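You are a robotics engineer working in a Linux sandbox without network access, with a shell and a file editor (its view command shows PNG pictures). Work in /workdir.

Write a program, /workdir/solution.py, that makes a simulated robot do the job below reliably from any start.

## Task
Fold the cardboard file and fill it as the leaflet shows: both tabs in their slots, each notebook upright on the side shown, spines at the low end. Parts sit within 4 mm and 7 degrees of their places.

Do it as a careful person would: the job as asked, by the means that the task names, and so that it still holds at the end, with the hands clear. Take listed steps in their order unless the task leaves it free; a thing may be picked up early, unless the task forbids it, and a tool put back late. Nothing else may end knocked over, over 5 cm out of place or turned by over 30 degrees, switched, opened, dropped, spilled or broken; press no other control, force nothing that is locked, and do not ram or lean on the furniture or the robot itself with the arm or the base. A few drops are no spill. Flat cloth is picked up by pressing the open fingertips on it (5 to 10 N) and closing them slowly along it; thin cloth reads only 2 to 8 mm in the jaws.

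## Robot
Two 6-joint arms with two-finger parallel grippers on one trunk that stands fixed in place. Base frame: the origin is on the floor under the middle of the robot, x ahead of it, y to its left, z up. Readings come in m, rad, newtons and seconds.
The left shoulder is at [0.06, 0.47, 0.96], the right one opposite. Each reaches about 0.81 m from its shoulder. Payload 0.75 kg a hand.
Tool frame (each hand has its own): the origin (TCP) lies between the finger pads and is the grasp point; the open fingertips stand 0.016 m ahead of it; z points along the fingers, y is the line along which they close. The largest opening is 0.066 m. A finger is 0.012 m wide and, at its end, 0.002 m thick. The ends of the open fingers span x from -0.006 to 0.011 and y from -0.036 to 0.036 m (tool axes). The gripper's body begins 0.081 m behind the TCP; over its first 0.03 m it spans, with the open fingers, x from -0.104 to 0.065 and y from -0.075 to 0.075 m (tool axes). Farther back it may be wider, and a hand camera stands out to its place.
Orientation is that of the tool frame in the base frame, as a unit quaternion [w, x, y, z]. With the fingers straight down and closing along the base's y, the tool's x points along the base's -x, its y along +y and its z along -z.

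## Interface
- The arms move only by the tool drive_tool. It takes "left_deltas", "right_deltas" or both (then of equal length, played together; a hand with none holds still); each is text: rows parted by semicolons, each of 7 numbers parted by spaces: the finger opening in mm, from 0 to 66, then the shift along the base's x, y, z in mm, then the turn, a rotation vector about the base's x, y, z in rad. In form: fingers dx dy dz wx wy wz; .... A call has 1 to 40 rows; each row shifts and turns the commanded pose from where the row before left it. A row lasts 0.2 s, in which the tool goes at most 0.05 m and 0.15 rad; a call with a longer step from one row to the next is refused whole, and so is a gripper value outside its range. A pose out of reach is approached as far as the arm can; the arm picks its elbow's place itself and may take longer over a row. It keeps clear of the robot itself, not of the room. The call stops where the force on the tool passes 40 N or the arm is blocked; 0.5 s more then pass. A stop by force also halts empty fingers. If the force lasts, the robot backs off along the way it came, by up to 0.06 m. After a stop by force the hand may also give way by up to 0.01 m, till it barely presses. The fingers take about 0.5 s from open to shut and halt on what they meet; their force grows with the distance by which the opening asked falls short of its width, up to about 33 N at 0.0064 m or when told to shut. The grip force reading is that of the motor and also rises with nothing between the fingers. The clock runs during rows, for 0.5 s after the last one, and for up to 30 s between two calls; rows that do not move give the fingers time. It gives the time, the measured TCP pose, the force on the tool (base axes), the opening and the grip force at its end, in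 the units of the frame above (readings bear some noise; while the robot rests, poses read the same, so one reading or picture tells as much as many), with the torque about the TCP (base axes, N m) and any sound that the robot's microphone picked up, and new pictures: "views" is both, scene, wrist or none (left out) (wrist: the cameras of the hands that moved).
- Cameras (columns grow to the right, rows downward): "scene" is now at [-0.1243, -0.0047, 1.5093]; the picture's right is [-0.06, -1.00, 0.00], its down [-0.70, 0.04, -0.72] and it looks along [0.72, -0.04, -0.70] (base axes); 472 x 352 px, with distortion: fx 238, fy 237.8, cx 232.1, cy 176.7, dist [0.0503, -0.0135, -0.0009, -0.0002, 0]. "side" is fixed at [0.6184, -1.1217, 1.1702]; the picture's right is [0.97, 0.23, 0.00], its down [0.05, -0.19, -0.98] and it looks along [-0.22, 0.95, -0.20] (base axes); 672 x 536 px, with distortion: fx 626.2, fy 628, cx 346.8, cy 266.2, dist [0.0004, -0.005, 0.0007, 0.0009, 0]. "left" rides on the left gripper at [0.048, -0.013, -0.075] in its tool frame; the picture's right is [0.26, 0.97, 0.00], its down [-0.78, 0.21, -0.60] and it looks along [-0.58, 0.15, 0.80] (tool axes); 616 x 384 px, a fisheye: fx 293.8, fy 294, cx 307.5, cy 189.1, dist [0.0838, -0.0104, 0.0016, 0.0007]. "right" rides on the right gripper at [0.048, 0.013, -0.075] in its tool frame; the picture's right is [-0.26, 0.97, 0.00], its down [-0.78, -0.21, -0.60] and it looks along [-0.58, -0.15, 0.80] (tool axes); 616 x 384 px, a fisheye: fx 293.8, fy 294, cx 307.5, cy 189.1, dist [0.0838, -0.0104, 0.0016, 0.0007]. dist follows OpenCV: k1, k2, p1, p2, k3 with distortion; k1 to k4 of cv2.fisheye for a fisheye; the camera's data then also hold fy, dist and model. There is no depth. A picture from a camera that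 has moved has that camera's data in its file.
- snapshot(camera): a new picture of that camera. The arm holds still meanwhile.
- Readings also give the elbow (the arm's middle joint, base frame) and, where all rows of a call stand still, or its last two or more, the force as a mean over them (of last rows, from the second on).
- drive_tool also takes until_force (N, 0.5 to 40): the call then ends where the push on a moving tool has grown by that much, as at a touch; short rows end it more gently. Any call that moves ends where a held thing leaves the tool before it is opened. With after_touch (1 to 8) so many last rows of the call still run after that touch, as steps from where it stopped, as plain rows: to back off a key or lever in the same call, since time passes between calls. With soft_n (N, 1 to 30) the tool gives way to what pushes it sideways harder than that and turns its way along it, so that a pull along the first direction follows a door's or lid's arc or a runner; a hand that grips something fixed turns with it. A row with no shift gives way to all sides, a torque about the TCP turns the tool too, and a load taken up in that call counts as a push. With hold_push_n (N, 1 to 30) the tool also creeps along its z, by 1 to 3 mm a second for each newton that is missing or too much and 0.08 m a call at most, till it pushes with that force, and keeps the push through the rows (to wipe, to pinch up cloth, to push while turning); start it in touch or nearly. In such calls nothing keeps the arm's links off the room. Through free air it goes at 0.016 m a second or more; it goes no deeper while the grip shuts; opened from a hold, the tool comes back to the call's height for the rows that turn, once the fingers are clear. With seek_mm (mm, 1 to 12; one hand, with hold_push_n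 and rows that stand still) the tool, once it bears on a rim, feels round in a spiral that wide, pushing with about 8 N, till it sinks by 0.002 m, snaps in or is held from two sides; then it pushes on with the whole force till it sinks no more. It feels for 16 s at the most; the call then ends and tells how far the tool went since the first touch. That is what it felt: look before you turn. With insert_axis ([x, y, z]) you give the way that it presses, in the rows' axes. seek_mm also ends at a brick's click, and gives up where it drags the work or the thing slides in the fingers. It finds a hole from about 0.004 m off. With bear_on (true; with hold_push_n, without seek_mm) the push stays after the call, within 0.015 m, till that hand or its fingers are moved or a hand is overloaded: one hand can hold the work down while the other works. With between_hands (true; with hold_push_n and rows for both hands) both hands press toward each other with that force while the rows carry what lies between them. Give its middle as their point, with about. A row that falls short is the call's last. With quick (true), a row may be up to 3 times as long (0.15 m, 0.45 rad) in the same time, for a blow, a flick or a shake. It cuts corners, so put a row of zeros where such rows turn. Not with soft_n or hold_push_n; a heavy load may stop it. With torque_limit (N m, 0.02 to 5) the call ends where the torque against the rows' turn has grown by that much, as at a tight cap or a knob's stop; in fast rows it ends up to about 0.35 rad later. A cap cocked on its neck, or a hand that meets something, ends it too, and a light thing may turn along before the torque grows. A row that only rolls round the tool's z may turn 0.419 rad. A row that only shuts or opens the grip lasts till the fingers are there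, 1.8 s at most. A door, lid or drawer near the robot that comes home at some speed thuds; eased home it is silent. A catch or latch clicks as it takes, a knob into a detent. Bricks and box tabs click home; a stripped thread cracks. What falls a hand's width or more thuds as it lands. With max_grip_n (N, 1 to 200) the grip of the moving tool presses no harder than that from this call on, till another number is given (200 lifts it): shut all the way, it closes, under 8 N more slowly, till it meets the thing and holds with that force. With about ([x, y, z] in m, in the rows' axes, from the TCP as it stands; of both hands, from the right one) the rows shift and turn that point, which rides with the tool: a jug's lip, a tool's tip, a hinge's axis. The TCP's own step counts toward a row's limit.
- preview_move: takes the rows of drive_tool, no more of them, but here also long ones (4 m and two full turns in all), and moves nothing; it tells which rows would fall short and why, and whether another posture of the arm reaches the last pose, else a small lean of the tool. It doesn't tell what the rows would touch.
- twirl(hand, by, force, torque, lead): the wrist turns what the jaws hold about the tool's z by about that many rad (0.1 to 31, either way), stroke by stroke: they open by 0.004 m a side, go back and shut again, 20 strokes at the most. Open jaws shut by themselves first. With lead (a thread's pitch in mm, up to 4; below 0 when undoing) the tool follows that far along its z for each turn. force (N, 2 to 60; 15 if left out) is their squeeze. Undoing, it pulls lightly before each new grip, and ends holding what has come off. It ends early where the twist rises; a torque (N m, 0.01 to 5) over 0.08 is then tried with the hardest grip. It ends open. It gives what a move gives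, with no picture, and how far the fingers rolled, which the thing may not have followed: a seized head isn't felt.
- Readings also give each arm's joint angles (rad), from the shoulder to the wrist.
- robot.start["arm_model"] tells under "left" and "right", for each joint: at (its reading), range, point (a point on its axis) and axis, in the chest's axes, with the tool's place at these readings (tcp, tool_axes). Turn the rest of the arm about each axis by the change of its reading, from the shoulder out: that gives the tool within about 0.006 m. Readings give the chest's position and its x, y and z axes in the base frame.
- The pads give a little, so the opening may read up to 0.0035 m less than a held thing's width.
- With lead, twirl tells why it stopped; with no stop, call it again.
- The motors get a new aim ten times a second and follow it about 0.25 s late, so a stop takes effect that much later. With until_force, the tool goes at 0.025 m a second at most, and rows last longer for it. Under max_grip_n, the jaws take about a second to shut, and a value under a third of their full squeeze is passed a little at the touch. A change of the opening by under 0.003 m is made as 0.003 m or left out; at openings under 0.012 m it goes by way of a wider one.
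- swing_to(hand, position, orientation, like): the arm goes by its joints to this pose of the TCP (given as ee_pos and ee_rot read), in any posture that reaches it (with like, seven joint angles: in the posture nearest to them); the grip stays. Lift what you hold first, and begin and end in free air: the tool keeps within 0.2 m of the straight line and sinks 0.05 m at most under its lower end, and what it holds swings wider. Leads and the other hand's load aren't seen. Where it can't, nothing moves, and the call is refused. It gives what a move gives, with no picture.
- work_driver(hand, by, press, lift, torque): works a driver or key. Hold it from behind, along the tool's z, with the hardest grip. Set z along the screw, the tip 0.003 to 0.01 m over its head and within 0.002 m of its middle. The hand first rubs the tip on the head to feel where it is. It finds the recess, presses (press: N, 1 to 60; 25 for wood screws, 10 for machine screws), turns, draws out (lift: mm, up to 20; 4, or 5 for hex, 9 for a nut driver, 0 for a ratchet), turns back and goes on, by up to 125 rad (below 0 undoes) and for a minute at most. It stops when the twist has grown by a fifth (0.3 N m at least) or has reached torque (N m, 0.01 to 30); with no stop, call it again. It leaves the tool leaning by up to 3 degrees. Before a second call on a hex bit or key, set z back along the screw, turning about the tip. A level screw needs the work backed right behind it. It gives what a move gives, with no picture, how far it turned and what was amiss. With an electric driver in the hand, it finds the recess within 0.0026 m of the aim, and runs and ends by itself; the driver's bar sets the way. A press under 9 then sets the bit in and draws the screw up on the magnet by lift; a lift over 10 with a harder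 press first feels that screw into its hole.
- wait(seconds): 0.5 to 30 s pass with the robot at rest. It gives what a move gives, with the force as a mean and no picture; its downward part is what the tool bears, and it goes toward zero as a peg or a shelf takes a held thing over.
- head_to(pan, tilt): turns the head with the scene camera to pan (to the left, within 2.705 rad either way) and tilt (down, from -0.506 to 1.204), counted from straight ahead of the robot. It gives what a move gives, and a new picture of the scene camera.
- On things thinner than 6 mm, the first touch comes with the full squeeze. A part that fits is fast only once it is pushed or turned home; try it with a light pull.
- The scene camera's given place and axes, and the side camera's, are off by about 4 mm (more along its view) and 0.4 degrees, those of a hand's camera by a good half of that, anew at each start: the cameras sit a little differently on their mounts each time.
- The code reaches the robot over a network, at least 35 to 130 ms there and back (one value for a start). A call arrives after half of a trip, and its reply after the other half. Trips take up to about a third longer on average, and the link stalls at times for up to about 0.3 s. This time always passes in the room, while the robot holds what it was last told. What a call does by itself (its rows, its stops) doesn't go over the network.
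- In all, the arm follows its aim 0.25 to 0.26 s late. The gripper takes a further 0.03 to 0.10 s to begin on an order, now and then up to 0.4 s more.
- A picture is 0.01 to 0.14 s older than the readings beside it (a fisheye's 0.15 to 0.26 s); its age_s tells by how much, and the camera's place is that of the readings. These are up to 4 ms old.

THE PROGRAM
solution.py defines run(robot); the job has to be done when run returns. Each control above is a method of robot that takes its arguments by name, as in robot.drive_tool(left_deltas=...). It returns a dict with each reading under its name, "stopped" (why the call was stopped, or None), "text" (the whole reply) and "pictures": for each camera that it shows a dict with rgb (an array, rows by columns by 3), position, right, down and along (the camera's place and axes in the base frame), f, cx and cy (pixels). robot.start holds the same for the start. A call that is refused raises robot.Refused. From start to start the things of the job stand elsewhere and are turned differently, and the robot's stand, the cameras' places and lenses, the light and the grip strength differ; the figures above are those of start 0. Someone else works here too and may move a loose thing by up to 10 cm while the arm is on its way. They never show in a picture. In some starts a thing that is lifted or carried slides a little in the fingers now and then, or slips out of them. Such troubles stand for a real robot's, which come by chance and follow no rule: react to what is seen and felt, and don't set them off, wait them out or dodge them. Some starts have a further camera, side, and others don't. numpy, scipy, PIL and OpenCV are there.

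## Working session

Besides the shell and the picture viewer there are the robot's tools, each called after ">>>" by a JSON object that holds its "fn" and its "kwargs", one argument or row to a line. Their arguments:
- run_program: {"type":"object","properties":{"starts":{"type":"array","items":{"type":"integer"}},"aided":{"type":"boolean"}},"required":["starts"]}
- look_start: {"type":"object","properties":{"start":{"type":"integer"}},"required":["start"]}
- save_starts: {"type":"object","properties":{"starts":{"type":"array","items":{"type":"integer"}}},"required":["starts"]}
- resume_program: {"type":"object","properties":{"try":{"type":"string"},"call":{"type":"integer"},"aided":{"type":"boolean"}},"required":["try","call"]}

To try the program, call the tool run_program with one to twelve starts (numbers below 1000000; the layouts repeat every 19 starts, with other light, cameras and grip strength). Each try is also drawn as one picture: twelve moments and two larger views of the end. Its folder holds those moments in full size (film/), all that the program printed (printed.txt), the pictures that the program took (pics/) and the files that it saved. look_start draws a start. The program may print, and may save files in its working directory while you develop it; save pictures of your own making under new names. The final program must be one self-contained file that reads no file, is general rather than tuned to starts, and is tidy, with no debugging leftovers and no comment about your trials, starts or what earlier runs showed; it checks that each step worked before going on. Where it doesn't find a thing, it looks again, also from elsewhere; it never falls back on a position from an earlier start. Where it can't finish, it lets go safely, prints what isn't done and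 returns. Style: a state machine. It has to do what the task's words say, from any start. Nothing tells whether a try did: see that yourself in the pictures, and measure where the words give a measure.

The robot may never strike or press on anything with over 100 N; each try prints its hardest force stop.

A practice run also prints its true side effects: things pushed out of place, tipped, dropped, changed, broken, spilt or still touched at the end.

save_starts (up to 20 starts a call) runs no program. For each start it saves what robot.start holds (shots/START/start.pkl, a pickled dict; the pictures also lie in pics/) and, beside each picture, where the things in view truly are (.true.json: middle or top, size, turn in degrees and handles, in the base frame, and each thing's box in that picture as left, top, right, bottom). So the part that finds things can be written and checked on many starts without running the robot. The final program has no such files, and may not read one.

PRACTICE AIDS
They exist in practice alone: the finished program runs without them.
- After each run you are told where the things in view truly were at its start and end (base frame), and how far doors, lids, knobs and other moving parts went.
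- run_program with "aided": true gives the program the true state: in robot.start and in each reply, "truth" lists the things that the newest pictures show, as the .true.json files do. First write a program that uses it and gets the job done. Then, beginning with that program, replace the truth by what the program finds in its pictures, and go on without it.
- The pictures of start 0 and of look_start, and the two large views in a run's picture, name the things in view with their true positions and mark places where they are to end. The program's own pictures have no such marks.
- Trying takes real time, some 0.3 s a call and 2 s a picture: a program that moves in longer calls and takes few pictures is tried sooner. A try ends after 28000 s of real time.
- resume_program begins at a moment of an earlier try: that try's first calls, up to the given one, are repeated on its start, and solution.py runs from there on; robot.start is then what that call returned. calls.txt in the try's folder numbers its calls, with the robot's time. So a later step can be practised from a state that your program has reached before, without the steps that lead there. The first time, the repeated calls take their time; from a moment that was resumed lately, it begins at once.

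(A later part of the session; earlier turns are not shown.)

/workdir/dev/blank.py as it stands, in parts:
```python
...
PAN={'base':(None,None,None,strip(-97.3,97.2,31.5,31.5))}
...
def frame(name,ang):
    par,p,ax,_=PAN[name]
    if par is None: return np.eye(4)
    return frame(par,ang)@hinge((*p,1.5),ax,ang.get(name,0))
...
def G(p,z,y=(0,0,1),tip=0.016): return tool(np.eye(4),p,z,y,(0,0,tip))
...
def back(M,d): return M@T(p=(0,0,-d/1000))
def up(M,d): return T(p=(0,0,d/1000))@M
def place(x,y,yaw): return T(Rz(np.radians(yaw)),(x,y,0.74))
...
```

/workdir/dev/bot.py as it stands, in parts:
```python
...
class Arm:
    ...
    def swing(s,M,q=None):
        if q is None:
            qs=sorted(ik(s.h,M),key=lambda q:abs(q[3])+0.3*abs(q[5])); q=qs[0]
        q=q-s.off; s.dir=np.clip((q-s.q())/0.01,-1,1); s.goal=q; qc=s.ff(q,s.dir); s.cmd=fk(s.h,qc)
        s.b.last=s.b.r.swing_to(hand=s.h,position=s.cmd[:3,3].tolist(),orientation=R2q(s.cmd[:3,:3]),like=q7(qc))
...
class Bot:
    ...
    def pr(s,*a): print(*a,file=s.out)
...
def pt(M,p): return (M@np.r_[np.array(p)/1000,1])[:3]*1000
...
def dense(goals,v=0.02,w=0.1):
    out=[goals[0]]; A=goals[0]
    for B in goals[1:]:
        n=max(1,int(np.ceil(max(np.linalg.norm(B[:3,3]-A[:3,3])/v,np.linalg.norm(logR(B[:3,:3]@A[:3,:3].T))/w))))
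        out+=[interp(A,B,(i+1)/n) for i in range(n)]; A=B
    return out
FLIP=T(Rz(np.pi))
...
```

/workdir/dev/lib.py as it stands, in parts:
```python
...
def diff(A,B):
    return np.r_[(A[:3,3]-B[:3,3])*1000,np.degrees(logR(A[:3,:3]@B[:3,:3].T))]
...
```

```bash
cd /workdir; dev/o; python3 dev/show.py . side 4 0.9 120 120 560 480 4:12
```

```text
/workdir/runs/018_start5
grip {} [419. 108. 740.] [-96.   0.   0.] op 53.4 [ 3.8 -2.   4.8]
dragged {'liw': -1, 'lwt': -1, 'low': 1} [418. 266. 741.] [-90.   0.  -0.] op 53.4 [ 6.3 -1.7 -3.5]
rolled {'liw': 2, 'lwt': 1, 'fs': 1, 'tow': -1} [369. 271. 884.] [-93.  -1.  73.] op 53.4 [ 4.5 -0.1  4.7]
MARK rolled 8 21.9
push 15 {'liw': 4, 'lwt': 4, 'low': 2, 'fs': 1, 'tow': -1} [376. 271. 881.] [-100.   -4.   74.] op 53.4 [-3.1 -1.5  7.3]
[ 0.7  -1.14 -0.38 -0.69 -0.26 -0.03]
push 25 {'liw': 6, 'lwt': 6, 'low': 3, 'fs': 1, 'tow': -1} [380. 274. 879.] [-105.   -6.   74.] op 53.4 [-2.2 -0.7  7. ]
[ 1.07 -0.33  2.09 -1.42 -0.51  0.27]
push 40 {'liw': 5, 'lwt': 5, 'low': 3, 'fs': 1, 'tow': -1} [388. 280. 872.] [-109.  -11.   75.] op 53.4 [-1.6  0.8  7.8]
[ 1.61  0.83  2.62 -1.92 -0.74  0.65]
push 55 {'liw': 2, 'lwt': 2, 'low': 2, 'fs': 1, 'tow': -1} [393. 286. 863.] [-112.  -16.   73.] op 53.7 [-0.9 -0.1  8.4]
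[ 2.05  1.43  3.19 -2.87 -0.91  0.77]
push 70 {'liw': 2, 'lwt': 2, 'low': 2, 'fs': 1, 'tow': -1} [392. 291. 855.] [-114.  -21.   72.] op 55.1 [-16.9   2.1  32.8]
[ 1.12  1.5   9.4  -2.33 -1.52  0.89]
  TEXT ['stopped in row 4 (left hand): the held thing left the tool; the commanded pose is now the measured one']
back {'ssle': 1} [404. 257. 740.] [-115.    0.   -0.] op 0.0 [0.5 0.1 2.7]
free {'ssle': 1} [404. 257. 740.] [-115.    0.   -0.] op 65.6 [ 3.6 -1.3 -6.3]
MARK free 24 35.2
```

```bash
cd /workdir; cat > dev/plan.py <<'E'
from blank import *
def vik(h,M):
    """joints (2 branches, ..., 6), elbow, wrist, reach margin"""
    R=M[...,:3,:3]; wr=M[...,:3,3]-L6*R[...,2]; w=wr-SH[h]; d2=(w*w).sum(-1)
    b=np.arccos(np.clip((d2-L2*L2-L3*L3)/(2*L2*L3),-1,1)); a1=np.arctan2(w[...,1],w[...,0]); el=np.arctan2(np.hypot(w[...,0],w[...,1]),w[...,2])
    e=el-np.arctan2(L3*np.sin(b),L2+L3*np.cos(b)); a2=e-A2; a3=b+A2; c1,s1,c,s=np.cos(a1),np.sin(a1),np.cos(a2+a3),np.sin(a2+a3)
    B=np.stack([np.stack([c1*c,s1*c,-s],-1),np.stack([-s1,c1,0*s],-1),np.stack([c1*s,s1*s,c],-1)],-2); W=B@R
    q=np.stack([np.stack([a1,a2,a3,np.arctan2(k*W[...,1,2],k*W[...,0,2]),k*np.arccos(np.clip(W[...,2,2],-1,1)),np.arctan2(k*W[...,2,1],-k*W[...,2,0])],-1) for k in (1,-1)])*SG[h]
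    return q,SH[h]+L2*np.stack([c1*np.sin(e),s1*np.sin(e),np.cos(e)],-1),wr,b
BALL=np.array([(0,-.055,-.095,.026),(0,.055,-.095,.026),(0,0,-.095,.026),(-.08,0,-.1,.03),(.048,0,-.078,.022),(0,0,-.14,.04),(0,0,-.2,.045),(0,0,-.045,.028)])
def boxd(P,B,half):
    Q=abs((P-B[:3,3])@B[:3,:3])-half
    return np.linalg.norm(np.maximum(Q,0),axis=-1)+np.minimum(Q.max(-1),0)
PLAT=(T(p=(-0.1,0,0.7)),np.array([.275,.62,.13]))
def score(h,M,obs):
    """M (...,n,4,4) -> margin (2,...) in rad; 20 mm of room counts 0.3"""
    q,el,wr,b=vik(h,M)
    m=np.minimum(np.minimum(q-LO,HI-q).min(-1),np.minimum(abs(q[...,4]),b-0.25)).min(-1)
    m=np.where(abs(np.diff(q,axis=-2)).max((-1,-2))>1.0,-1,m)
    P=np.einsum('...ij,kj->...ki',M[...,:3,:3],BALL[:,:3])+M[...,None,:3,3]
    P=np.concatenate([P,np.stack([wr+(el-wr)*t for t in (.25,.5)],-2)],-2); r=np.r_[BALL[:,3],.04,.04]
    d=np.min([boxd(P,*o) for o in obs+[PLAT]]+[np.hypot(*(P[...,:2]-SH[h][:2]).T).T-0.09+np.maximum(P[...,2]-1.0,0)],0)-r
    return np.minimum(m,15*d.min((-1,-2))),(P[...,2]-0.74-r)[...,:7].min((-1,-2)),q
def outline(a): return np.array([pt(frame(k,a),(*p,1.5)) for k,v in PAN.items() for p in v[3]])/1000
def room(W,a,obs):
    P=np.einsum('...ij,kj->...ki',W[...,:3,:3],outline(a))+W[...,None,:3,3]
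    return np.min([boxd(P,*o) for o in obs+[PLAT]],0).min(-1)
OBS5=[(T(Rz(np.radians(-100))@Rx(np.radians(-28)),(0.715,0.017,0.873)),np.array([.21,.01,.15])),(T(Rz(np.radians(-5)),(0.374,-0.331,0.85)),np.array([.085,.085,.11])),(T(p=(0.8,0.4,0.76)),np.array([.1,.12,.02]))]
GRID=np.array([place(x,y,t) for x in np.arange(.26,.56,.025) for y in np.arange(0,.5,.025) for t in range(-140,-19,10)])
def best_place(goals,a,obs=OBS5,h='left',F=None):
    path=np.array(dense(goals,0.04,0.2)); Ws=GRID[room(GRID,a,obs)>0.025]
    s=np.array([score(h,Ws[:,None]@(path@X),obs)[0] for X in (np.eye(4),FLIP)]).max((0,1)); c=np.minimum(s,0.45)
    if F is not None: c=c-0.5*np.linalg.norm(Ws[:,:3,3]-F[:3,3],axis=1)-0.1*np.linalg.norm(Ws[:,:3,0]-F[:3,0],axis=1)
    k=c.argmax(); return Ws[k],s[k],(s>0.25).sum()
def begin(b,A,goals,obs=OBS5):
    path=np.array(dense(goals,0.04,0.2)); r=[score(A.h,path@X,obs) for X in (np.eye(4),FLIP)]; s=np.array([x[0] for x in r])
    f,k=np.unravel_index(s.argmax(),s.shape); b.pr('margin %.2f table %.0f'%(s.max(),r[f][1]*1000),f,k); X=FLIP if f else np.eye(4)
    A.swing(goals[0]@X,r[f][2][k,0]); return X
def xyt(W): return np.round([W[0,3],W[1,3],np.degrees(np.arctan2(W[1,0],W[0,0]))],2)
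def grasp_path(name,a,q,gam,t0,t1,edge=None):
    """face grip: q flat tip point, gam flat azimuth of the tool"""
    g=G((*q,1.5),(np.cos(np.radians(gam)),np.sin(np.radians(gam)),0)); P=lambda t:frame(name,{**a,name:t})@g
    return [up(back(P(t0),40),60),back(P(t0),40)]+[P(t) for t in np.linspace(t0,t1,5)]
if __name__=='__main__':
    a=dict(fs=17,ss=17)
    for n,q,gs,t1 in (('ssle',(-101,60),(-35,-20,0),130),('fsle',(-101,-60),(35,20,0),130),('sste',(101,110),(-145,-160,180),130),('fste',(101,-110),(145,160,180),130),('ss',(20,90),(-90,-70),100),('fs',(20,-90),(90,70),100)):
        for g in gs:
            t=time.time(); W,s,k=best_place(grasp_path(n,a,q,g,42,t1),a,F=place(.38,.24,-90)); print(n,g,xyt(W),round(s,2),k,round(time.time()-t,1))
E
python3 dev/plan.py
```

```text
ssle -35 [  0.36   0.32 -90.  ] 0.44 223 0.4
ssle -20 [  0.36   0.25 -90.  ] 0.46 324 0.4
ssle 0 [   0.44    0.25 -100.  ] 0.42 250 0.3
fsle 35 [   0.49    0.12 -120.  ] 0.45 115 0.3
fsle 20 [   0.39    0.25 -100.  ] 0.47 486 0.3
fsle 0 [  0.39   0.25 -90.  ] 0.53 435 0.3
sste -145 [   0.39    0.48 -110.  ] 0.33 6 0.3
sste -160 [   0.39    0.48 -110.  ] 0.46 45 0.3
sste 180 [   0.41    0.38 -120.  ] 0.45 150 0.3
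fste 145 [   0.51    0.12 -120.  ] 0.38 45 0.3
fste 160 [   0.44    0.28 -100.  ] 0.45 324 0.3
fste 180 [   0.41    0.3  -110.  ] 0.46 323 0.3
ss -90 [  0.41   0.25 -30.  ] 0.4 43 0.3
ss -70 [  0.41   0.2  -30.  ] 0.44 115 0.3
fs 90 [  0.46   0.25 -90.  ] 0.45 202 0.3
fs 70 [   0.46    0.25 -120.  ] 0.46 283 0.3
```

```bash
cd /workdir; ls; ls runs | tail -5; wc -l dev/*.py; cat dev/lib.py
```

```text
dev
pics
runs
shots
solution.py
start0
014_start5
015_start5
016_start5
017_start5
018_start5
   29 dev/an1.py
   36 dev/an2.py
   20 dev/an3.py
   24 dev/an4.py
   61 dev/blank.py
  130 dev/bot.py
   63 dev/fit0.py
   35 dev/geo.py
   64 dev/lib.py
   48 dev/plan.py
   19 dev/show.py
   15 dev/top.py
  544 total
import numpy as np, pickle, time
from scipy.spatial.transform import Rotation as Ro
def q2R(q): return Ro.from_quat([q[1],q[2],q[3],q[0]]).as_matrix()
def R2q(R):
    q=Ro.from_matrix(R).as_quat(); return [float(q[3]),float(q[0]),float(q[1]),float(q[2])]
def rv(v): return Ro.from_rotvec(v).as_matrix()
def logR(R): return Ro.from_matrix(R).as_rotvec()
def Rx(a): return rv([a,0,0])
def Ry(a): return rv([0,a,0])
def Rz(a): return rv([0,0,a])
def T(R=np.eye(3),p=(0,0,0)):
    M=np.eye(4); M[:3,:3]=R; M[:3,3]=p; return M
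def inv(M): return T(M[:3,:3].T,-M[:3,:3].T@M[:3,3])
DOWN=np.diag([-1.,1,-1])
def unit(v): v=np.asarray(v,float); return v/np.linalg.norm(v)
def frame_zy(z,y):
    z=unit(z); y=unit(np.asarray(y,float)-z*np.dot(y,z)); return np.array([np.cross(y,z),y,z]).T
SH={'left':np.array([0.06,0.47,0.96]),'right':np.array([0.06,-0.47,0.96])}
SG={'left':np.array([-1,1,1,-1,1,-1.]),'right':np.ones(6)}
LO=np.array([-3.05,-1.815,0.035,-3.05,-1.83,-3.05]); HI=np.array([3.05,1.22,3.106,3.05,2.199,3.05])
L2=np.hypot(0.3,0.06); A2=np.arctan2(0.06,0.3); L3=0.3; L6=0.1997
def q6(q7): return np.array([q7[i] for i in (0,1,3,4,5,6)])
def q7(q): return [float(q[0]),float(q[1]),0.0]+[float(x) for x in q[2:]]
def chain(h,q):
    q=q*SG[h]; R1=Rz(q[0]); R2=R1@Ry(q[1]); e=SH[h]+R2@[0.06,0,0.3]; R3=R2@Ry(q[2]); w=e+R3@[0,0,L3]
    R4=R3@Rz(q[3]); R5=R4@Ry(q[4]); R6=R5@Rz(q[5]); p=w+R6@[0,0,L6]
    ax=np.array([[0,0,1.],R1[:,1],R1[:,1],R3[:,2],R4[:,1],R5[:,2]])*SG[h][:,None]
    pts=np.array([SH[h],SH[h],e,w,w,w])
    return T(R6,p),ax,pts
def fk(h,q): return chain(h,q)[0]
def jac(h,q):
    M,ax,pts=chain(h,q); return np.vstack([np.cross(ax,M[:3,3]-pts).T,ax.T])
def ik(h,M):
    w=M[:3,3]-L6*M[:3,2]-SH[h]; d=np.linalg.norm(w)
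    c=(d*d-L2*L2-L3*L3)/(2*L2*L3)
    if abs(c)>1: return []
    b=np.arccos(c); a1=np.arctan2(w[1],w[0]); el=np.arctan2(np.hypot(w[0],w[1]),w[2])
    a2=el-np.arctan2(L3*np.sin(b),L2+L3*np.cos(b))-A2; a3=b+A2
    Rw=(Rz(a1)@Ry(a2+a3)).T@M[:3,:3]; out=[]
    for s in (1,-1):
        a5=s*np.arccos(np.clip(Rw[2,2],-1,1)); a4=np.arctan2(s*Rw[1,2],s*Rw[0,2]); a6=np.arctan2(s*Rw[2,1],-s*Rw[2,0])
        q=np.array([a1,a2,a3,a4,a5,a6])*SG[h]
        if np.all(q>LO) and np.all(q<HI): out.append(q)
    return out
def pose(r,h): return T(q2R(r[h+'_ee_rot']),r[h+'_ee_pos'])
def diff(A,B):
    return np.r_[(A[:3,3]-B[:3,3])*1000,np.degrees(logR(A[:3,:3]@B[:3,:3].T))]
np.set_printoptions(precision=2,suppress=True,linewidth=200)
if __name__=='__main__':
    for s in range(4):
        d=pickle.load(open(f'/workdir/shots/{s}/start.pkl','rb'))
        for h in SH:
            m=d['arm_model'][h]; q=q6(m['at']); M=fk(h,q)
            print(h,diff(M,pose(d,h)),diff(M,T(np.array(m['tool_axes']).T,np.array(m['tcp'])+[0,0,.96])),[x-q for x in ik(h,M)][0])
            p=d['pictures'][h]; C=T(np.array([p['right'],p['down'],p['along']]).T,p['position'])
            print(np.round(inv(pose(d,h))@C,4)[:3].tolist(),p['f'],p['fy'],p['cx'],p['cy'],p['dist'].tolist())
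def torque(h,q,com=(-0.015,0,-0.13),mh=0.9):
    M,ax,pts=chain(h,q); g=np.array([0,0,-9.81]); t=np.zeros(6)
    for k,p,m in [(2,.6*pts[2]+.4*pts[1],0.8),(3,.5*pts[3]+.5*pts[2],0.75),(6,M[:3,3]+M[:3,:3]@com,mh)]:
        t[:k]+=(ax[:k]*np.cross(p-pts[:k],g*m)).sum(1)
    return t
def near(h,M,q):
    s=ik(h,M)
    return min(s,key=lambda x:abs(x-q).sum()) if s else None
```

```bash
cd /workdir; cat dev/bot.py; cat dev/blank.py
```

```text
import sys; sys.path.insert(0,'/workdir/dev')
from lib import *
def interp(A,B,t):
    return T(rv(logR(B[:3,:3]@A[:3,:3].T)*t)@A[:3,:3],A[:3,3]+t*(B[:3,3]-A[:3,3]))
def camT(p): return T(np.array([p['right'],p['down'],p['along']]).T,p['position'])
SAG=np.array([0,2.9,2.0,10,8,0])*1e-3
COMP=np.array([2.3,2.9,2.0,10,8,0])*1e-3
F0=np.array([3,8,9.5,5,6.5,4.5])*1e-3; F1=np.array([0,1.2,0,0,0,0])*1e-3
OFF5={'left':np.radians([-1.35,0.2,-0.95,3.3,1.65,-0.25]),'right':np.radians([0.2,0.3,0,-1.2,0.1,-0.5])}
class Arm:
    def __init__(s,b,h):
        s.b=b; s.h=h; s.off=np.zeros(6); s.dir=np.zeros(6); s.bias=np.zeros(6); s.load=np.zeros(3); s.cmd=pose(b.last,h); s.goal=s.q(); s.open=b.last[h+'_opening']*1000
    def q(s):
        q=q6(s.b.last[s.h+'_joint angles']); J=jac(s.h,q)[:3]; e=np.array(s.b.last[s.h+'_ee_pos'])-fk(s.h,q)[:3,3]
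        return q+np.linalg.solve(J.T@J+np.eye(6)*0.02,J.T@e)
    def pose(s): return fk(s.h,s.q()+s.off)
    def aim(s): return fk(s.h,s.goal+s.off)
    def force(s): return np.array(s.b.last[s.h+'_ft_force'])
    def ff(s,q,d):
        t=torque(s.h,q); tl=jac(s.h,q)[:3].T@s.load; return q-SAG*t+COMP*tl+d*(F0+F1*abs(t+tl))+s.bias
    def path(s,goals,v=0.02,w=0.1):
        A=s.aim(); out=[]
        for B in goals:
            n=max(1,int(np.ceil(max(np.linalg.norm(B[:3,3]-A[:3,3])/v,np.linalg.norm(logR(B[:3,:3]@A[:3,:3].T))/w))))
            out+=[interp(A,B,(i+1)/n) for i in range(n)]; A=B
        return out
    def rows(s,path,op):
        rows=[]; op=np.broadcast_to(s.open if op is None else op,len(path))
        for M,o in zip(path,op):
            q=near(s.h,M,s.goal+s.off)
            if q is None: raise RuntimeError('no ik %s %s'%(s.h,M[:3,3]))
            q=q-s.off; s.dir=np.clip(s.dir+(q-s.goal)/0.0015,-1,1); s.goal=q
            C=fk(s.h,s.ff(q,s.dir)); d=C[:3,3]-s.cmd[:3,3]; a=logR(C[:3,:3]@s.cmd[:3,:3].T)
            k=min(1,0.049/max(np.linalg.norm(d),1e-9),0.148/max(np.linalg.norm(a),1e-9)); d*=k; a*=k
            s.cmd=T(rv(a)@s.cmd[:3,:3],s.cmd[:3,3]+d); rows.append([o,*d*1000,*a]); s.open=o
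        return rows
    def swing(s,M,q=None):
        if q is None:
            qs=sorted(ik(s.h,M),key=lambda q:abs(q[3])+0.3*abs(q[5])); q=qs[0]
        q=q-s.off; s.dir=np.clip((q-s.q())/0.01,-1,1); s.goal=q; qc=s.ff(q,s.dir); s.cmd=fk(s.h,qc)
        s.b.last=s.b.r.swing_to(hand=s.h,position=s.cmd[:3,3].tolist(),orientation=R2q(s.cmd[:3,:3]),like=q7(qc))
    def move(s,*goals,op=None,v=0.02,w=0.1,**kw):
        return s.b.play({s.h:s.rows(s.path(goals,v,w),op)},**kw)
    def fix(s,n=2,tol=0.0012):
        for i in range(n):
            M=s.aim(); 
            if np.linalg.norm(s.pose()[:3,3]-M[:3,3])<tol: break
            q=s.q(); e=s.goal-q; same=e*s.dir>0
            s.bias+=np.where(same,e,0.5*e*0); s.dir=np.where(same|(abs(e)<0.0015),s.dir,np.sign(e)); s.bias-=np.where(~same&(abs(e)>=0.0015),0,0)
            s.move(M)
    def press(s,f,n=4):
        f=np.array(f,float); rows=[]; M=s.aim(); f0=s.load.copy(); tl=jac(s.h,s.goal)[:3].T@(f-f0); d0=s.dir.copy()
        d1=np.where(abs(COMP*tl)>0.001,np.sign(tl),d0)
        for i in range(n):
            s.load=f0+(f-f0)*(i+1)/n; s.dir=d0+(d1-d0)*(i+1)/n; rows+=s.rows([M],None)
        return s.b.play({s.h:rows})
    def grip(s,op,**kw): s.open=op; return s.b.play({s.h:[[op,0,0,0,0,0,0]]},**kw)
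    def err(s): return diff(s.pose(),s.aim())
class Bot:
    def __init__(s,robot,off=None):
        s.r=robot; s.last=robot.start; s.shots=[]; s.arm={h:Arm(s,h) for h in SH}; s.L=s.arm['left']; s.R=s.arm['right']; s.out=open('out.txt','w',buffering=1); s.n=0
        if off:
            for h in SH: s.arm[h].off=off[h]
    def mark(s,name,**extra):
        s.wait(0.5); n=s.r._n
        pickle.dump(({h:{k:v for k,v in vars(a).items() if k!='b'} for h,a in s.arm.items()},extra),open(name+'.mark','wb')); s.pr('MARK',name,n,s.last['time_s'])
    def load(s,run,name):
        import glob
        st,extra=pickle.load(open(glob.glob('/workdir/runs/%s*/%s.mark'%(run,name))[0],'rb'))
        for h in st: vars(s.arm[h]).update(st[h])
        return extra
    def pr(s,*a): print(*a,file=s.out)
    def play(s,rows,**kw):
        n=max(len(r) for r in rows.values())
        rows={h:r+[[r[-1][0],0,0,0,0,0,0]]*(n-len(r)) for h,r in rows.items()}
        for i in range(0,n,40):
            txt={h+'_deltas':'; '.join('%.1f %.3f %.3f %.3f %.6f %.6f %.6f'%tuple(r) for r in rr[i:i+40]) for h,rr in rows.items()}
            s.last=s.r.drive_tool(**txt,**kw); s.n+=1
            extra=[l for l in s.last['text'].split('\n') if not l.startswith(('time_s','left_','right_','chest','head')) and 'joints allow' not in l]
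            if extra: s.pr('  TEXT',extra)
            if s.last['stopped']:
                for h in rows:
                    a=s.arm[h]; a.cmd=pose(s.last,h); a.goal=a.q()
                break
        return s.last
    def wait(s,t=0.5): s.last=s.r.wait(seconds=t)
    def snap(s,cam):
        r=s.r.snapshot(camera=cam); s.shots.append((cam,{**s.last,**r})); s.truth={t['name'].replace('cardboard file','').strip():t for t in r.get('truth',[])}; return r['pictures'][cam]
    def angles(s,tag='',cam='side'):
        s.snap(cam); t=s.truth; ab=lambda n:''.join(w[0] for w in n.split())
        s.pr(tag,{ab(n):round(x['now']) for n,x in t.items() if 'now' in x and abs(x['now'])>0.6},(t['']['centre'],t['']['yaw'],t['']['tilt']) if '' in t else None)
    def save(s): pickle.dump((None,s.shots,s.r.start),open('log.pkl','wb'))
def tool(F,p,z,y,tip=(0,0,0.016)):
    R=F[:3,:3]@frame_zy(z,y); return T(R,F[:3,:3]@(np.array(p)/1000)+F[:3,3]-R@np.array(tip))
def dirv(az,pitch): az,pitch=np.radians([az,pitch]); return np.array([np.cos(az)*np.cos(pitch),np.sin(az)*np.cos(pitch),-np.sin(pitch)])
def local(F,M,tip=(0,0,0.016)): return (inv(F)@M@np.r_[tip,1])[:3]*1000
def touch(b,A,P,z,F,tip=(0,0,0.016),step=2.5,verbose=False):
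    A.move(P(z),v=0.008); z0=local(F,A.pose(),tip)[2]-z; prev=z0
    while z>-15:
        z-=step; A.move(P(z),v=0.005); m=local(F,A.pose(),tip)[2]
        if m-z-z0>2.0: break
    b.pr('touch',A.h,'cmd',z,'meas',local(F,A.pose(),tip),'contact cmd',m-z0,A.force()); return m-z0

def trueF(b):
    from fit0 import file_true
    F=file_true({('cardboard file '+k).strip():v for k,v in b.truth.items()}); F[2,3]=0.74; return F
def hinge(p,axis,a): return T(p=np.array(p)/1000)@T(rv(np.radians(a)*np.array(axis,float)))@T(p=-np.array(p)/1000)
def pt(M,p): return (M@np.r_[np.array(p)/1000,1])[:3]*1000
def track(h,path,q0):
    qs=[q0]
    for M in path:
        q=near(h,M,qs[-1])
        if q is None or abs(q-qs[-1]).max()>0.6: return None
        qs.append(q)
    return np.array(qs)
def dense(goals,v=0.02,w=0.1):
    out=[goals[0]]; A=goals[0]
    for B in goals[1:]:
        n=max(1,int(np.ceil(max(np.linalg.norm(B[:3,3]-A[:3,3])/v,np.linalg.norm(logR(B[:3,:3]@A[:3,:3].T))/w))))
        out+=[interp(A,B,(i+1)/n) for i in range(n)]; A=B
    return out
FLIP=T(Rz(np.pi))
def options(h,goals,flips=(0,1)):
    out=[]
    for f in flips:
        path=dense([M@FLIP if f else M for M in goals])
        for q0 in ik(h,path[0]):
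            qs=track(h,path,q0)
            if qs is not None: out.append((round(float(min((qs-LO).min(),(HI-qs).min(),abs(qs[:,4]).min(),qs[:,2].min()-0.3)),2),f,q0))
    return sorted(out,key=lambda o:-o[0])
from bot import *
# name: parent, hinge point, axis, outline (flat, mm)
def strip(x0,x1,w0,w1): return [(x0,-w0),(x1,-w1),(x1,w1),(x0,w0)]
PAN={'base':(None,None,None,strip(-97.3,97.2,31.5,31.5))}
for n,s in (('f',-1),('s',1)):
    m=lambda o:[(x,s*y) for x,y in o]
    PAN[n+'s']=('base',(0,s*31.5),(s,0,0),m([(-94,31.5),(-94,89.3),(58.5,152.7),(94,152.7),(94,31.5)]))
    PAN[n+'ste']=(n+'s',(94,0),(0,-1,0),m([(94,35),(94,149.5),(121.5,138.7),(121.5,39),(117.5,35)]))
    PAN[n+'sle']=(n+'s',(-94,0),(0,1,0),m([(-94,35),(-94,87.5),(-121.4,75.5),(-121.4,39),(-117.5,35)]))
for n,s,x in (('t',1,(97.2,218.1,225,343.8)),('l',-1,(-97.3,-155.4,-162.2,-218.3))):
    PAN[n+'ow']=('base',(x[0],0),(0,-s,0),strip(x[0],x[1],33,33))
    PAN[n+'wt']=(n+'ow',(x[1],0),(0,-s,0),strip(x[1],x[2],28.7,28.7))
    PAN[n+'iw']=(n+'wt',(x[2],0),(0,-s,0),strip(x[2],x[3],28.8,25.6))
def frame(name,ang):
    par,p,ax,_=PAN[name]
    if par is None: return np.eye(4)
    return frame(par,ang)@hinge((*p,1.5),ax,ang.get(name,0))
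ab=lambda n:''.join(w[0] for w in n.split())
def state(b,cam='side'):
    """true base frame and hinge angles from the aid"""
    b.snap(cam); ang=dict(getattr(b,'ang',{})); t=b.truth
    ang.update({ab(n):x['now'] for n,x in t.items() if 'now' in x}); b.ang=ang
    A=[];B=[];U=[];V=[]
    for n,x in t.items():
        k=ab(n) or 'base'
        if k not in PAN or 'leaflet' in n: continue
        if k=='base': A.append([0,0,1.5]); B.append(x['centre'])
        else:
            par,p,ax,o=PAN[k]; M=frame(k,ang); U.append(M[:3,:3]@ax); V.append(x['axis'])
            if k in PIV: A.append(pt(M,PIV[k])); B.append(x['pivot'])
    A=np.array(A)/1000; B=np.array(B); a0,b0=A.mean(0),B.mean(0)
    R=Ro.align_vectors(np.vstack([B-b0,0.1*np.array(V)]),np.vstack([A-a0,0.1*np.array(U)]))[0].as_matrix()
    return T(R,b0-R@a0),ang
PIV={k:(*v[1],1.5) for k,v in PAN.items() if v[0]}
PIV.update(fste=(94,-92.8,1.5),sste=(94,92.8,1.5),fsle=(-94,-61.2,1.5),ssle=(-94,61.2,1.5))
def G(p,z,y=(0,0,1),tip=0.016): return tool(np.eye(4),p,z,y,(0,0,tip))
def show(b,tag):
    F,ang=state(b); b.pr(tag,{k:round(v) for k,v in ang.items() if abs(v)>0.7},(F[:3,3]*1000).round(0),Ro.from_matrix(F[:3,:3]).as_euler('ZYX',degrees=True).round(0),'op %.1f'%(b.last['left_opening']*1000),b.L.force()); return F,ang
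def start(b,A,goals,flips=(0,1),up=0.0):
    """pick the wrist posture for a path, swing to its first pose; gives the flip"""
    o=options(A.h,goals,flips); b.pr('opts',[(x[0],x[1]) for x in o]); X=FLIP if o[0][1] else np.eye(4)
    A.swing(goals[0]@X,o[0][2]); return X
def back(M,d): return M@T(p=(0,0,-d/1000))
def up(M,d): return T(p=(0,0,d/1000))@M
def place(x,y,yaw): return T(Rz(np.radians(yaw)),(x,y,0.74))
def under(M,q,op,z=4.0):
    """same orientation, with the lower fingertip at world point q, z mm over the table"""
    n=M[:3,1]*np.sign(M[2,1]); tip=np.array([q[0],q[1],0.74+z/1000]); return T(M[:3,:3],tip+n*op/2000-M[:3,2]*0.016)
def ear(b,name,F,a,W,q,gam,t0=40,t1=135,W2=None):
    L=b.L; e=1 if name[2]=='t' else -1; s=1 if name[0]=='s' else -1
    g=G((e*q[0],s*q[1],1.5),(-e*np.cos(np.radians(gam)),-s*np.sin(np.radians(gam)),0))
    P=lambda F,t:F@frame(name,{**a,name:t})@g
    U=under(P(F,t0),pt(F@frame(name,a),(e*(q[0]+4),s*(q[1]+2),0))/1000,26); h=unit(U[:3,2]*[1,1,0])
    U0=T(p=-0.03*h)@U
    X=start(b,L,[up(U0,70),U0,U,P(F,t0),P(W,t0),P(W,90),P(W,t1)]); g=g@X; U=U@X; U0=U0@X
    L.move(U0,op=26); L.move(U,v=0.008); show(b,'under')
    L.move(*[interp(U,P(F,t0),k) for k in (.25,.5,.75,1,1,1)],op=[20,14,8,0,0,0],v=1); show(b,'grip')
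    L.move(P(W,t0))
    for t in (70,100,120,t1):
        L.move(P(W,t-10),P(W,t)); show(b,'fold %d'%t)
    b.wait(2); L.move(P(W,110),P(W,85),*([P(W2,85)] if W2 is not None else [])); L.grip(24); L.move(back(L.aim(),70)); return show(b,'free')
```

```bash
cd /workdir; cat dev/plan.py; cat solution.py; cat dev/show.py; cat dev/o
```

```text
from blank import *
def vik(h,M):
    """joints (2 branches, ..., 6), elbow, wrist, reach margin"""
    R=M[...,:3,:3]; wr=M[...,:3,3]-L6*R[...,2]; w=wr-SH[h]; d2=(w*w).sum(-1)
    b=np.arccos(np.clip((d2-L2*L2-L3*L3)/(2*L2*L3),-1,1)); a1=np.arctan2(w[...,1],w[...,0]); el=np.arctan2(np.hypot(w[...,0],w[...,1]),w[...,2])
    e=el-np.arctan2(L3*np.sin(b),L2+L3*np.cos(b)); a2=e-A2; a3=b+A2; c1,s1,c,s=np.cos(a1),np.sin(a1),np.cos(a2+a3),np.sin(a2+a3)
    B=np.stack([np.stack([c1*c,s1*c,-s],-1),np.stack([-s1,c1,0*s],-1),np.stack([c1*s,s1*s,c],-1)],-2); W=B@R
    q=np.stack([np.stack([a1,a2,a3,np.arctan2(k*W[...,1,2],k*W[...,0,2]),k*np.arccos(np.clip(W[...,2,2],-1,1)),np.arctan2(k*W[...,2,1],-k*W[...,2,0])],-1) for k in (1,-1)])*SG[h]
    return q,SH[h]+L2*np.stack([c1*np.sin(e),s1*np.sin(e),np.cos(e)],-1),wr,b
BALL=np.array([(0,-.055,-.095,.026),(0,.055,-.095,.026),(0,0,-.095,.026),(-.08,0,-.1,.03),(.048,0,-.078,.022),(0,0,-.14,.04),(0,0,-.2,.045),(0,0,-.045,.028)])
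def boxd(P,B,half):
    Q=abs((P-B[:3,3])@B[:3,:3])-half
    return np.linalg.norm(np.maximum(Q,0),axis=-1)+np.minimum(Q.max(-1),0)
PLAT=(T(p=(-0.1,0,0.7)),np.array([.275,.62,.13]))
def score(h,M,obs):
    """M (...,n,4,4) -> margin (2,...) in rad; 20 mm of room counts 0.3"""
    q,el,wr,b=vik(h,M)
    m=np.minimum(np.minimum(q-LO,HI-q).min(-1),np.minimum(abs(q[...,4]),b-0.25)).min(-1)
    m=np.where(abs(np.diff(q,axis=-2)).max((-1,-2))>1.0,-1,m)
    P=np.einsum('...ij,kj->...ki',M[...,:3,:3],BALL[:,:3])+M[...,None,:3,3]
    P=np.concatenate([P,np.stack([wr+(el-wr)*t for t in (.25,.5)],-2)],-2); r=np.r_[BALL[:,3],.04,.04]
    d=np.min([boxd(P,*o) for o in obs+[PLAT]]+[np.hypot(*(P[...,:2]-SH[h][:2]).T).T-0.09+np.maximum(P[...,2]-1.0,0)],0)-r
    return np.minimum(m,15*d.min((-1,-2))),(P[...,2]-0.74-r)[...,:7].min((-1,-2)),q
def outline(a): return np.array([pt(frame(k,a),(*p,1.5)) for k,v in PAN.items() for p in v[3]])/1000
def room(W,a,obs):
    P=np.einsum('...ij,kj->...ki',W[...,:3,:3],outline(a))+W[...,None,:3,3]
    return np.min([boxd(P,*o) for o in obs+[PLAT]],0).min(-1)
OBS5=[(T(Rz(np.radians(-100))@Rx(np.radians(-28)),(0.715,0.017,0.873)),np.array([.21,.01,.15])),(T(Rz(np.radians(-5)),(0.374,-0.331,0.85)),np.array([.085,.085,.11])),(T(p=(0.8,0.4,0.76)),np.array([.1,.12,.02]))]
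GRID=np.array([place(x,y,t) for x in np.arange(.26,.56,.025) for y in np.arange(0,.5,.025) for t in range(-140,-19,10)])
def best_place(goals,a,obs=OBS5,h='left',F=None):
    path=np.array(dense(goals,0.04,0.2)); Ws=GRID[room(GRID,a,obs)>0.025]
    s=np.array([score(h,Ws[:,None]@(path@X),obs)[0] for X in (np.eye(4),FLIP)]).max((0,1)); c=np.minimum(s,0.45)
    if F is not None: c=c-0.5*np.linalg.norm(Ws[:,:3,3]-F[:3,3],axis=1)-0.1*np.linalg.norm(Ws[:,:3,0]-F[:3,0],axis=1)
    k=c.argmax(); return Ws[k],s[k],(s>0.25).sum()
def begin(b,A,goals,obs=OBS5):
    path=np.array(dense(goals,0.04,0.2)); r=[score(A.h,path@X,obs) for X in (np.eye(4),FLIP)]; s=np.array([x[0] for x in r])
    f,k=np.unravel_index(s.argmax(),s.shape); b.pr('margin %.2f table %.0f'%(s.max(),r[f][1]*1000),f,k); X=FLIP if f else np.eye(4)
    A.swing(goals[0]@X,r[f][2][k,0]); return X
def xyt(W): return np.round([W[0,3],W[1,3],np.degrees(np.arctan2(W[1,0],W[0,0]))],2)
def grasp_path(name,a,q,gam,t0,t1,edge=None):
    """face grip: q flat tip point, gam flat azimuth of the tool"""
    g=G((*q,1.5),(np.cos(np.radians(gam)),np.sin(np.radians(gam)),0)); P=lambda t:frame(name,{**a,name:t})@g
    return [up(back(P(t0),40),60),back(P(t0),40)]+[P(t) for t in np.linspace(t0,t1,5)]
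if __name__=='__main__':
    a=dict(fs=17,ss=17)
    for n,q,gs,t1 in (('ssle',(-101,60),(-35,-20,0),130),('fsle',(-101,-60),(35,20,0),130),('sste',(101,110),(-145,-160,180),130),('fste',(101,-110),(145,160,180),130),('ss',(20,90),(-90,-70),100),('fs',(20,-90),(90,70),100)):
        for g in gs:
            t=time.time(); W,s,k=best_place(grasp_path(n,a,q,g,42,t1),a,F=place(.38,.24,-90)); print(n,g,xyt(W),round(s,2),k,round(time.time()-t,1))
import sys; sys.path.insert(0,'/workdir/dev')
from blank import *
def run(robot):
    b=Bot(robot,OFF5); L,R=b.L,b.R
    e=b.load('014','pinched'); F=e['F']; G0=inv(F)@e['G']; L.grip(0,max_grip_n=200); show(b,'grip')
    W=place(0.42,0.27,-90)
    L.move(up(F@G0,5),up(W@G0,5),v=0.015); show(b,'dragged')
    def B(phi,th,dz=0): # base pose: roll phi, side folded th, its far edge on the table
        M=T(Rx(np.radians(phi))); c=(M@frame('fs',dict(fs=th))@[0,-0.1527,0,1])[:3]
        return up(W@T(p=np.array([0,-0.1527+0.07*min(phi,75)/75,0])-c)@M,dz)
    L.move(*[B(p,3)@G0 for p in range(10,76,5)],w=0.08); show(b,'rolled'); b.mark('rolled',G0=G0,W=W)
    for th in (15,25,40,55,70):
        L.move(B(75,th-5)@G0,B(75,th)@G0,v=0.008); show(b,'push %d'%th); b.pr(L.err())
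    L.move(*[B(75,t)@G0 for t in (55,40)],*[B(p,min(35,p))@G0 for p in range(70,-1,-10)],w=0.08); show(b,'back')
    L.grip(66); L.move(up(L.aim(),80)); show(b,'free'); b.mark('free')
import sys,glob,cv2,numpy as np,os
# show.py run cam[,cam] cols scale [x0 y0 x1 y1] [sel a:b]
run=sorted(glob.glob('/workdir/runs/*'))[-1] if sys.argv[1]=='.' else sorted(glob.glob('/workdir/runs/'+sys.argv[1]+'*'))[0]
fs=sorted(f for c in sys.argv[2].split(',') for f in glob.glob(run+'/pics/*_'+c+'.png')); cols=int(sys.argv[3]); sc=float(sys.argv[4]); rest=sys.argv[5:]
fs=[f for f in fs if not os.path.basename(f).startswith('000_')]
if rest and (':' in rest[-1] or ',' in rest[-1]):
    s=rest.pop()
    fs=eval('fs[%s]'%s) if ':' in s else [fs[int(i)] for i in s.split(',') if i]
ims=[]
for f in fs:
    im=cv2.imread(f)
    if 'left' in f or 'right' in f: im=im[::-1,::-1]
    elif rest: x0,y0,x1,y1=map(int,rest); im=im[y0:y1,x0:x1]
    im=cv2.resize(im,None,fx=sc,fy=sc,interpolation=cv2.INTER_CUBIC if sc>1 else cv2.INTER_AREA)
    cv2.putText(im,os.path.basename(f)[:-4],(3,14),0,0.5,(0,255,255),1); ims.append(im)
H=max(i.shape[0] for i in ims); W=max(i.shape[1] for i in ims)
ims=[cv2.copyMakeBorder(i,0,H-i.shape[0],0,W-i.shape[1],0) for i in ims]
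while len(ims)%cols: ims.append(ims[0]*0)
cv2.imwrite('/workdir/dev/a.png',np.vstack([np.hstack(ims[i:i+cols]) for i in range(0,len(ims),cols)]))
#!/bin/bash
d=$(ls -d /workdir/runs/* | tail -1); echo $d; cat $d/out.txt; tail -5 $d/printed.txt
```

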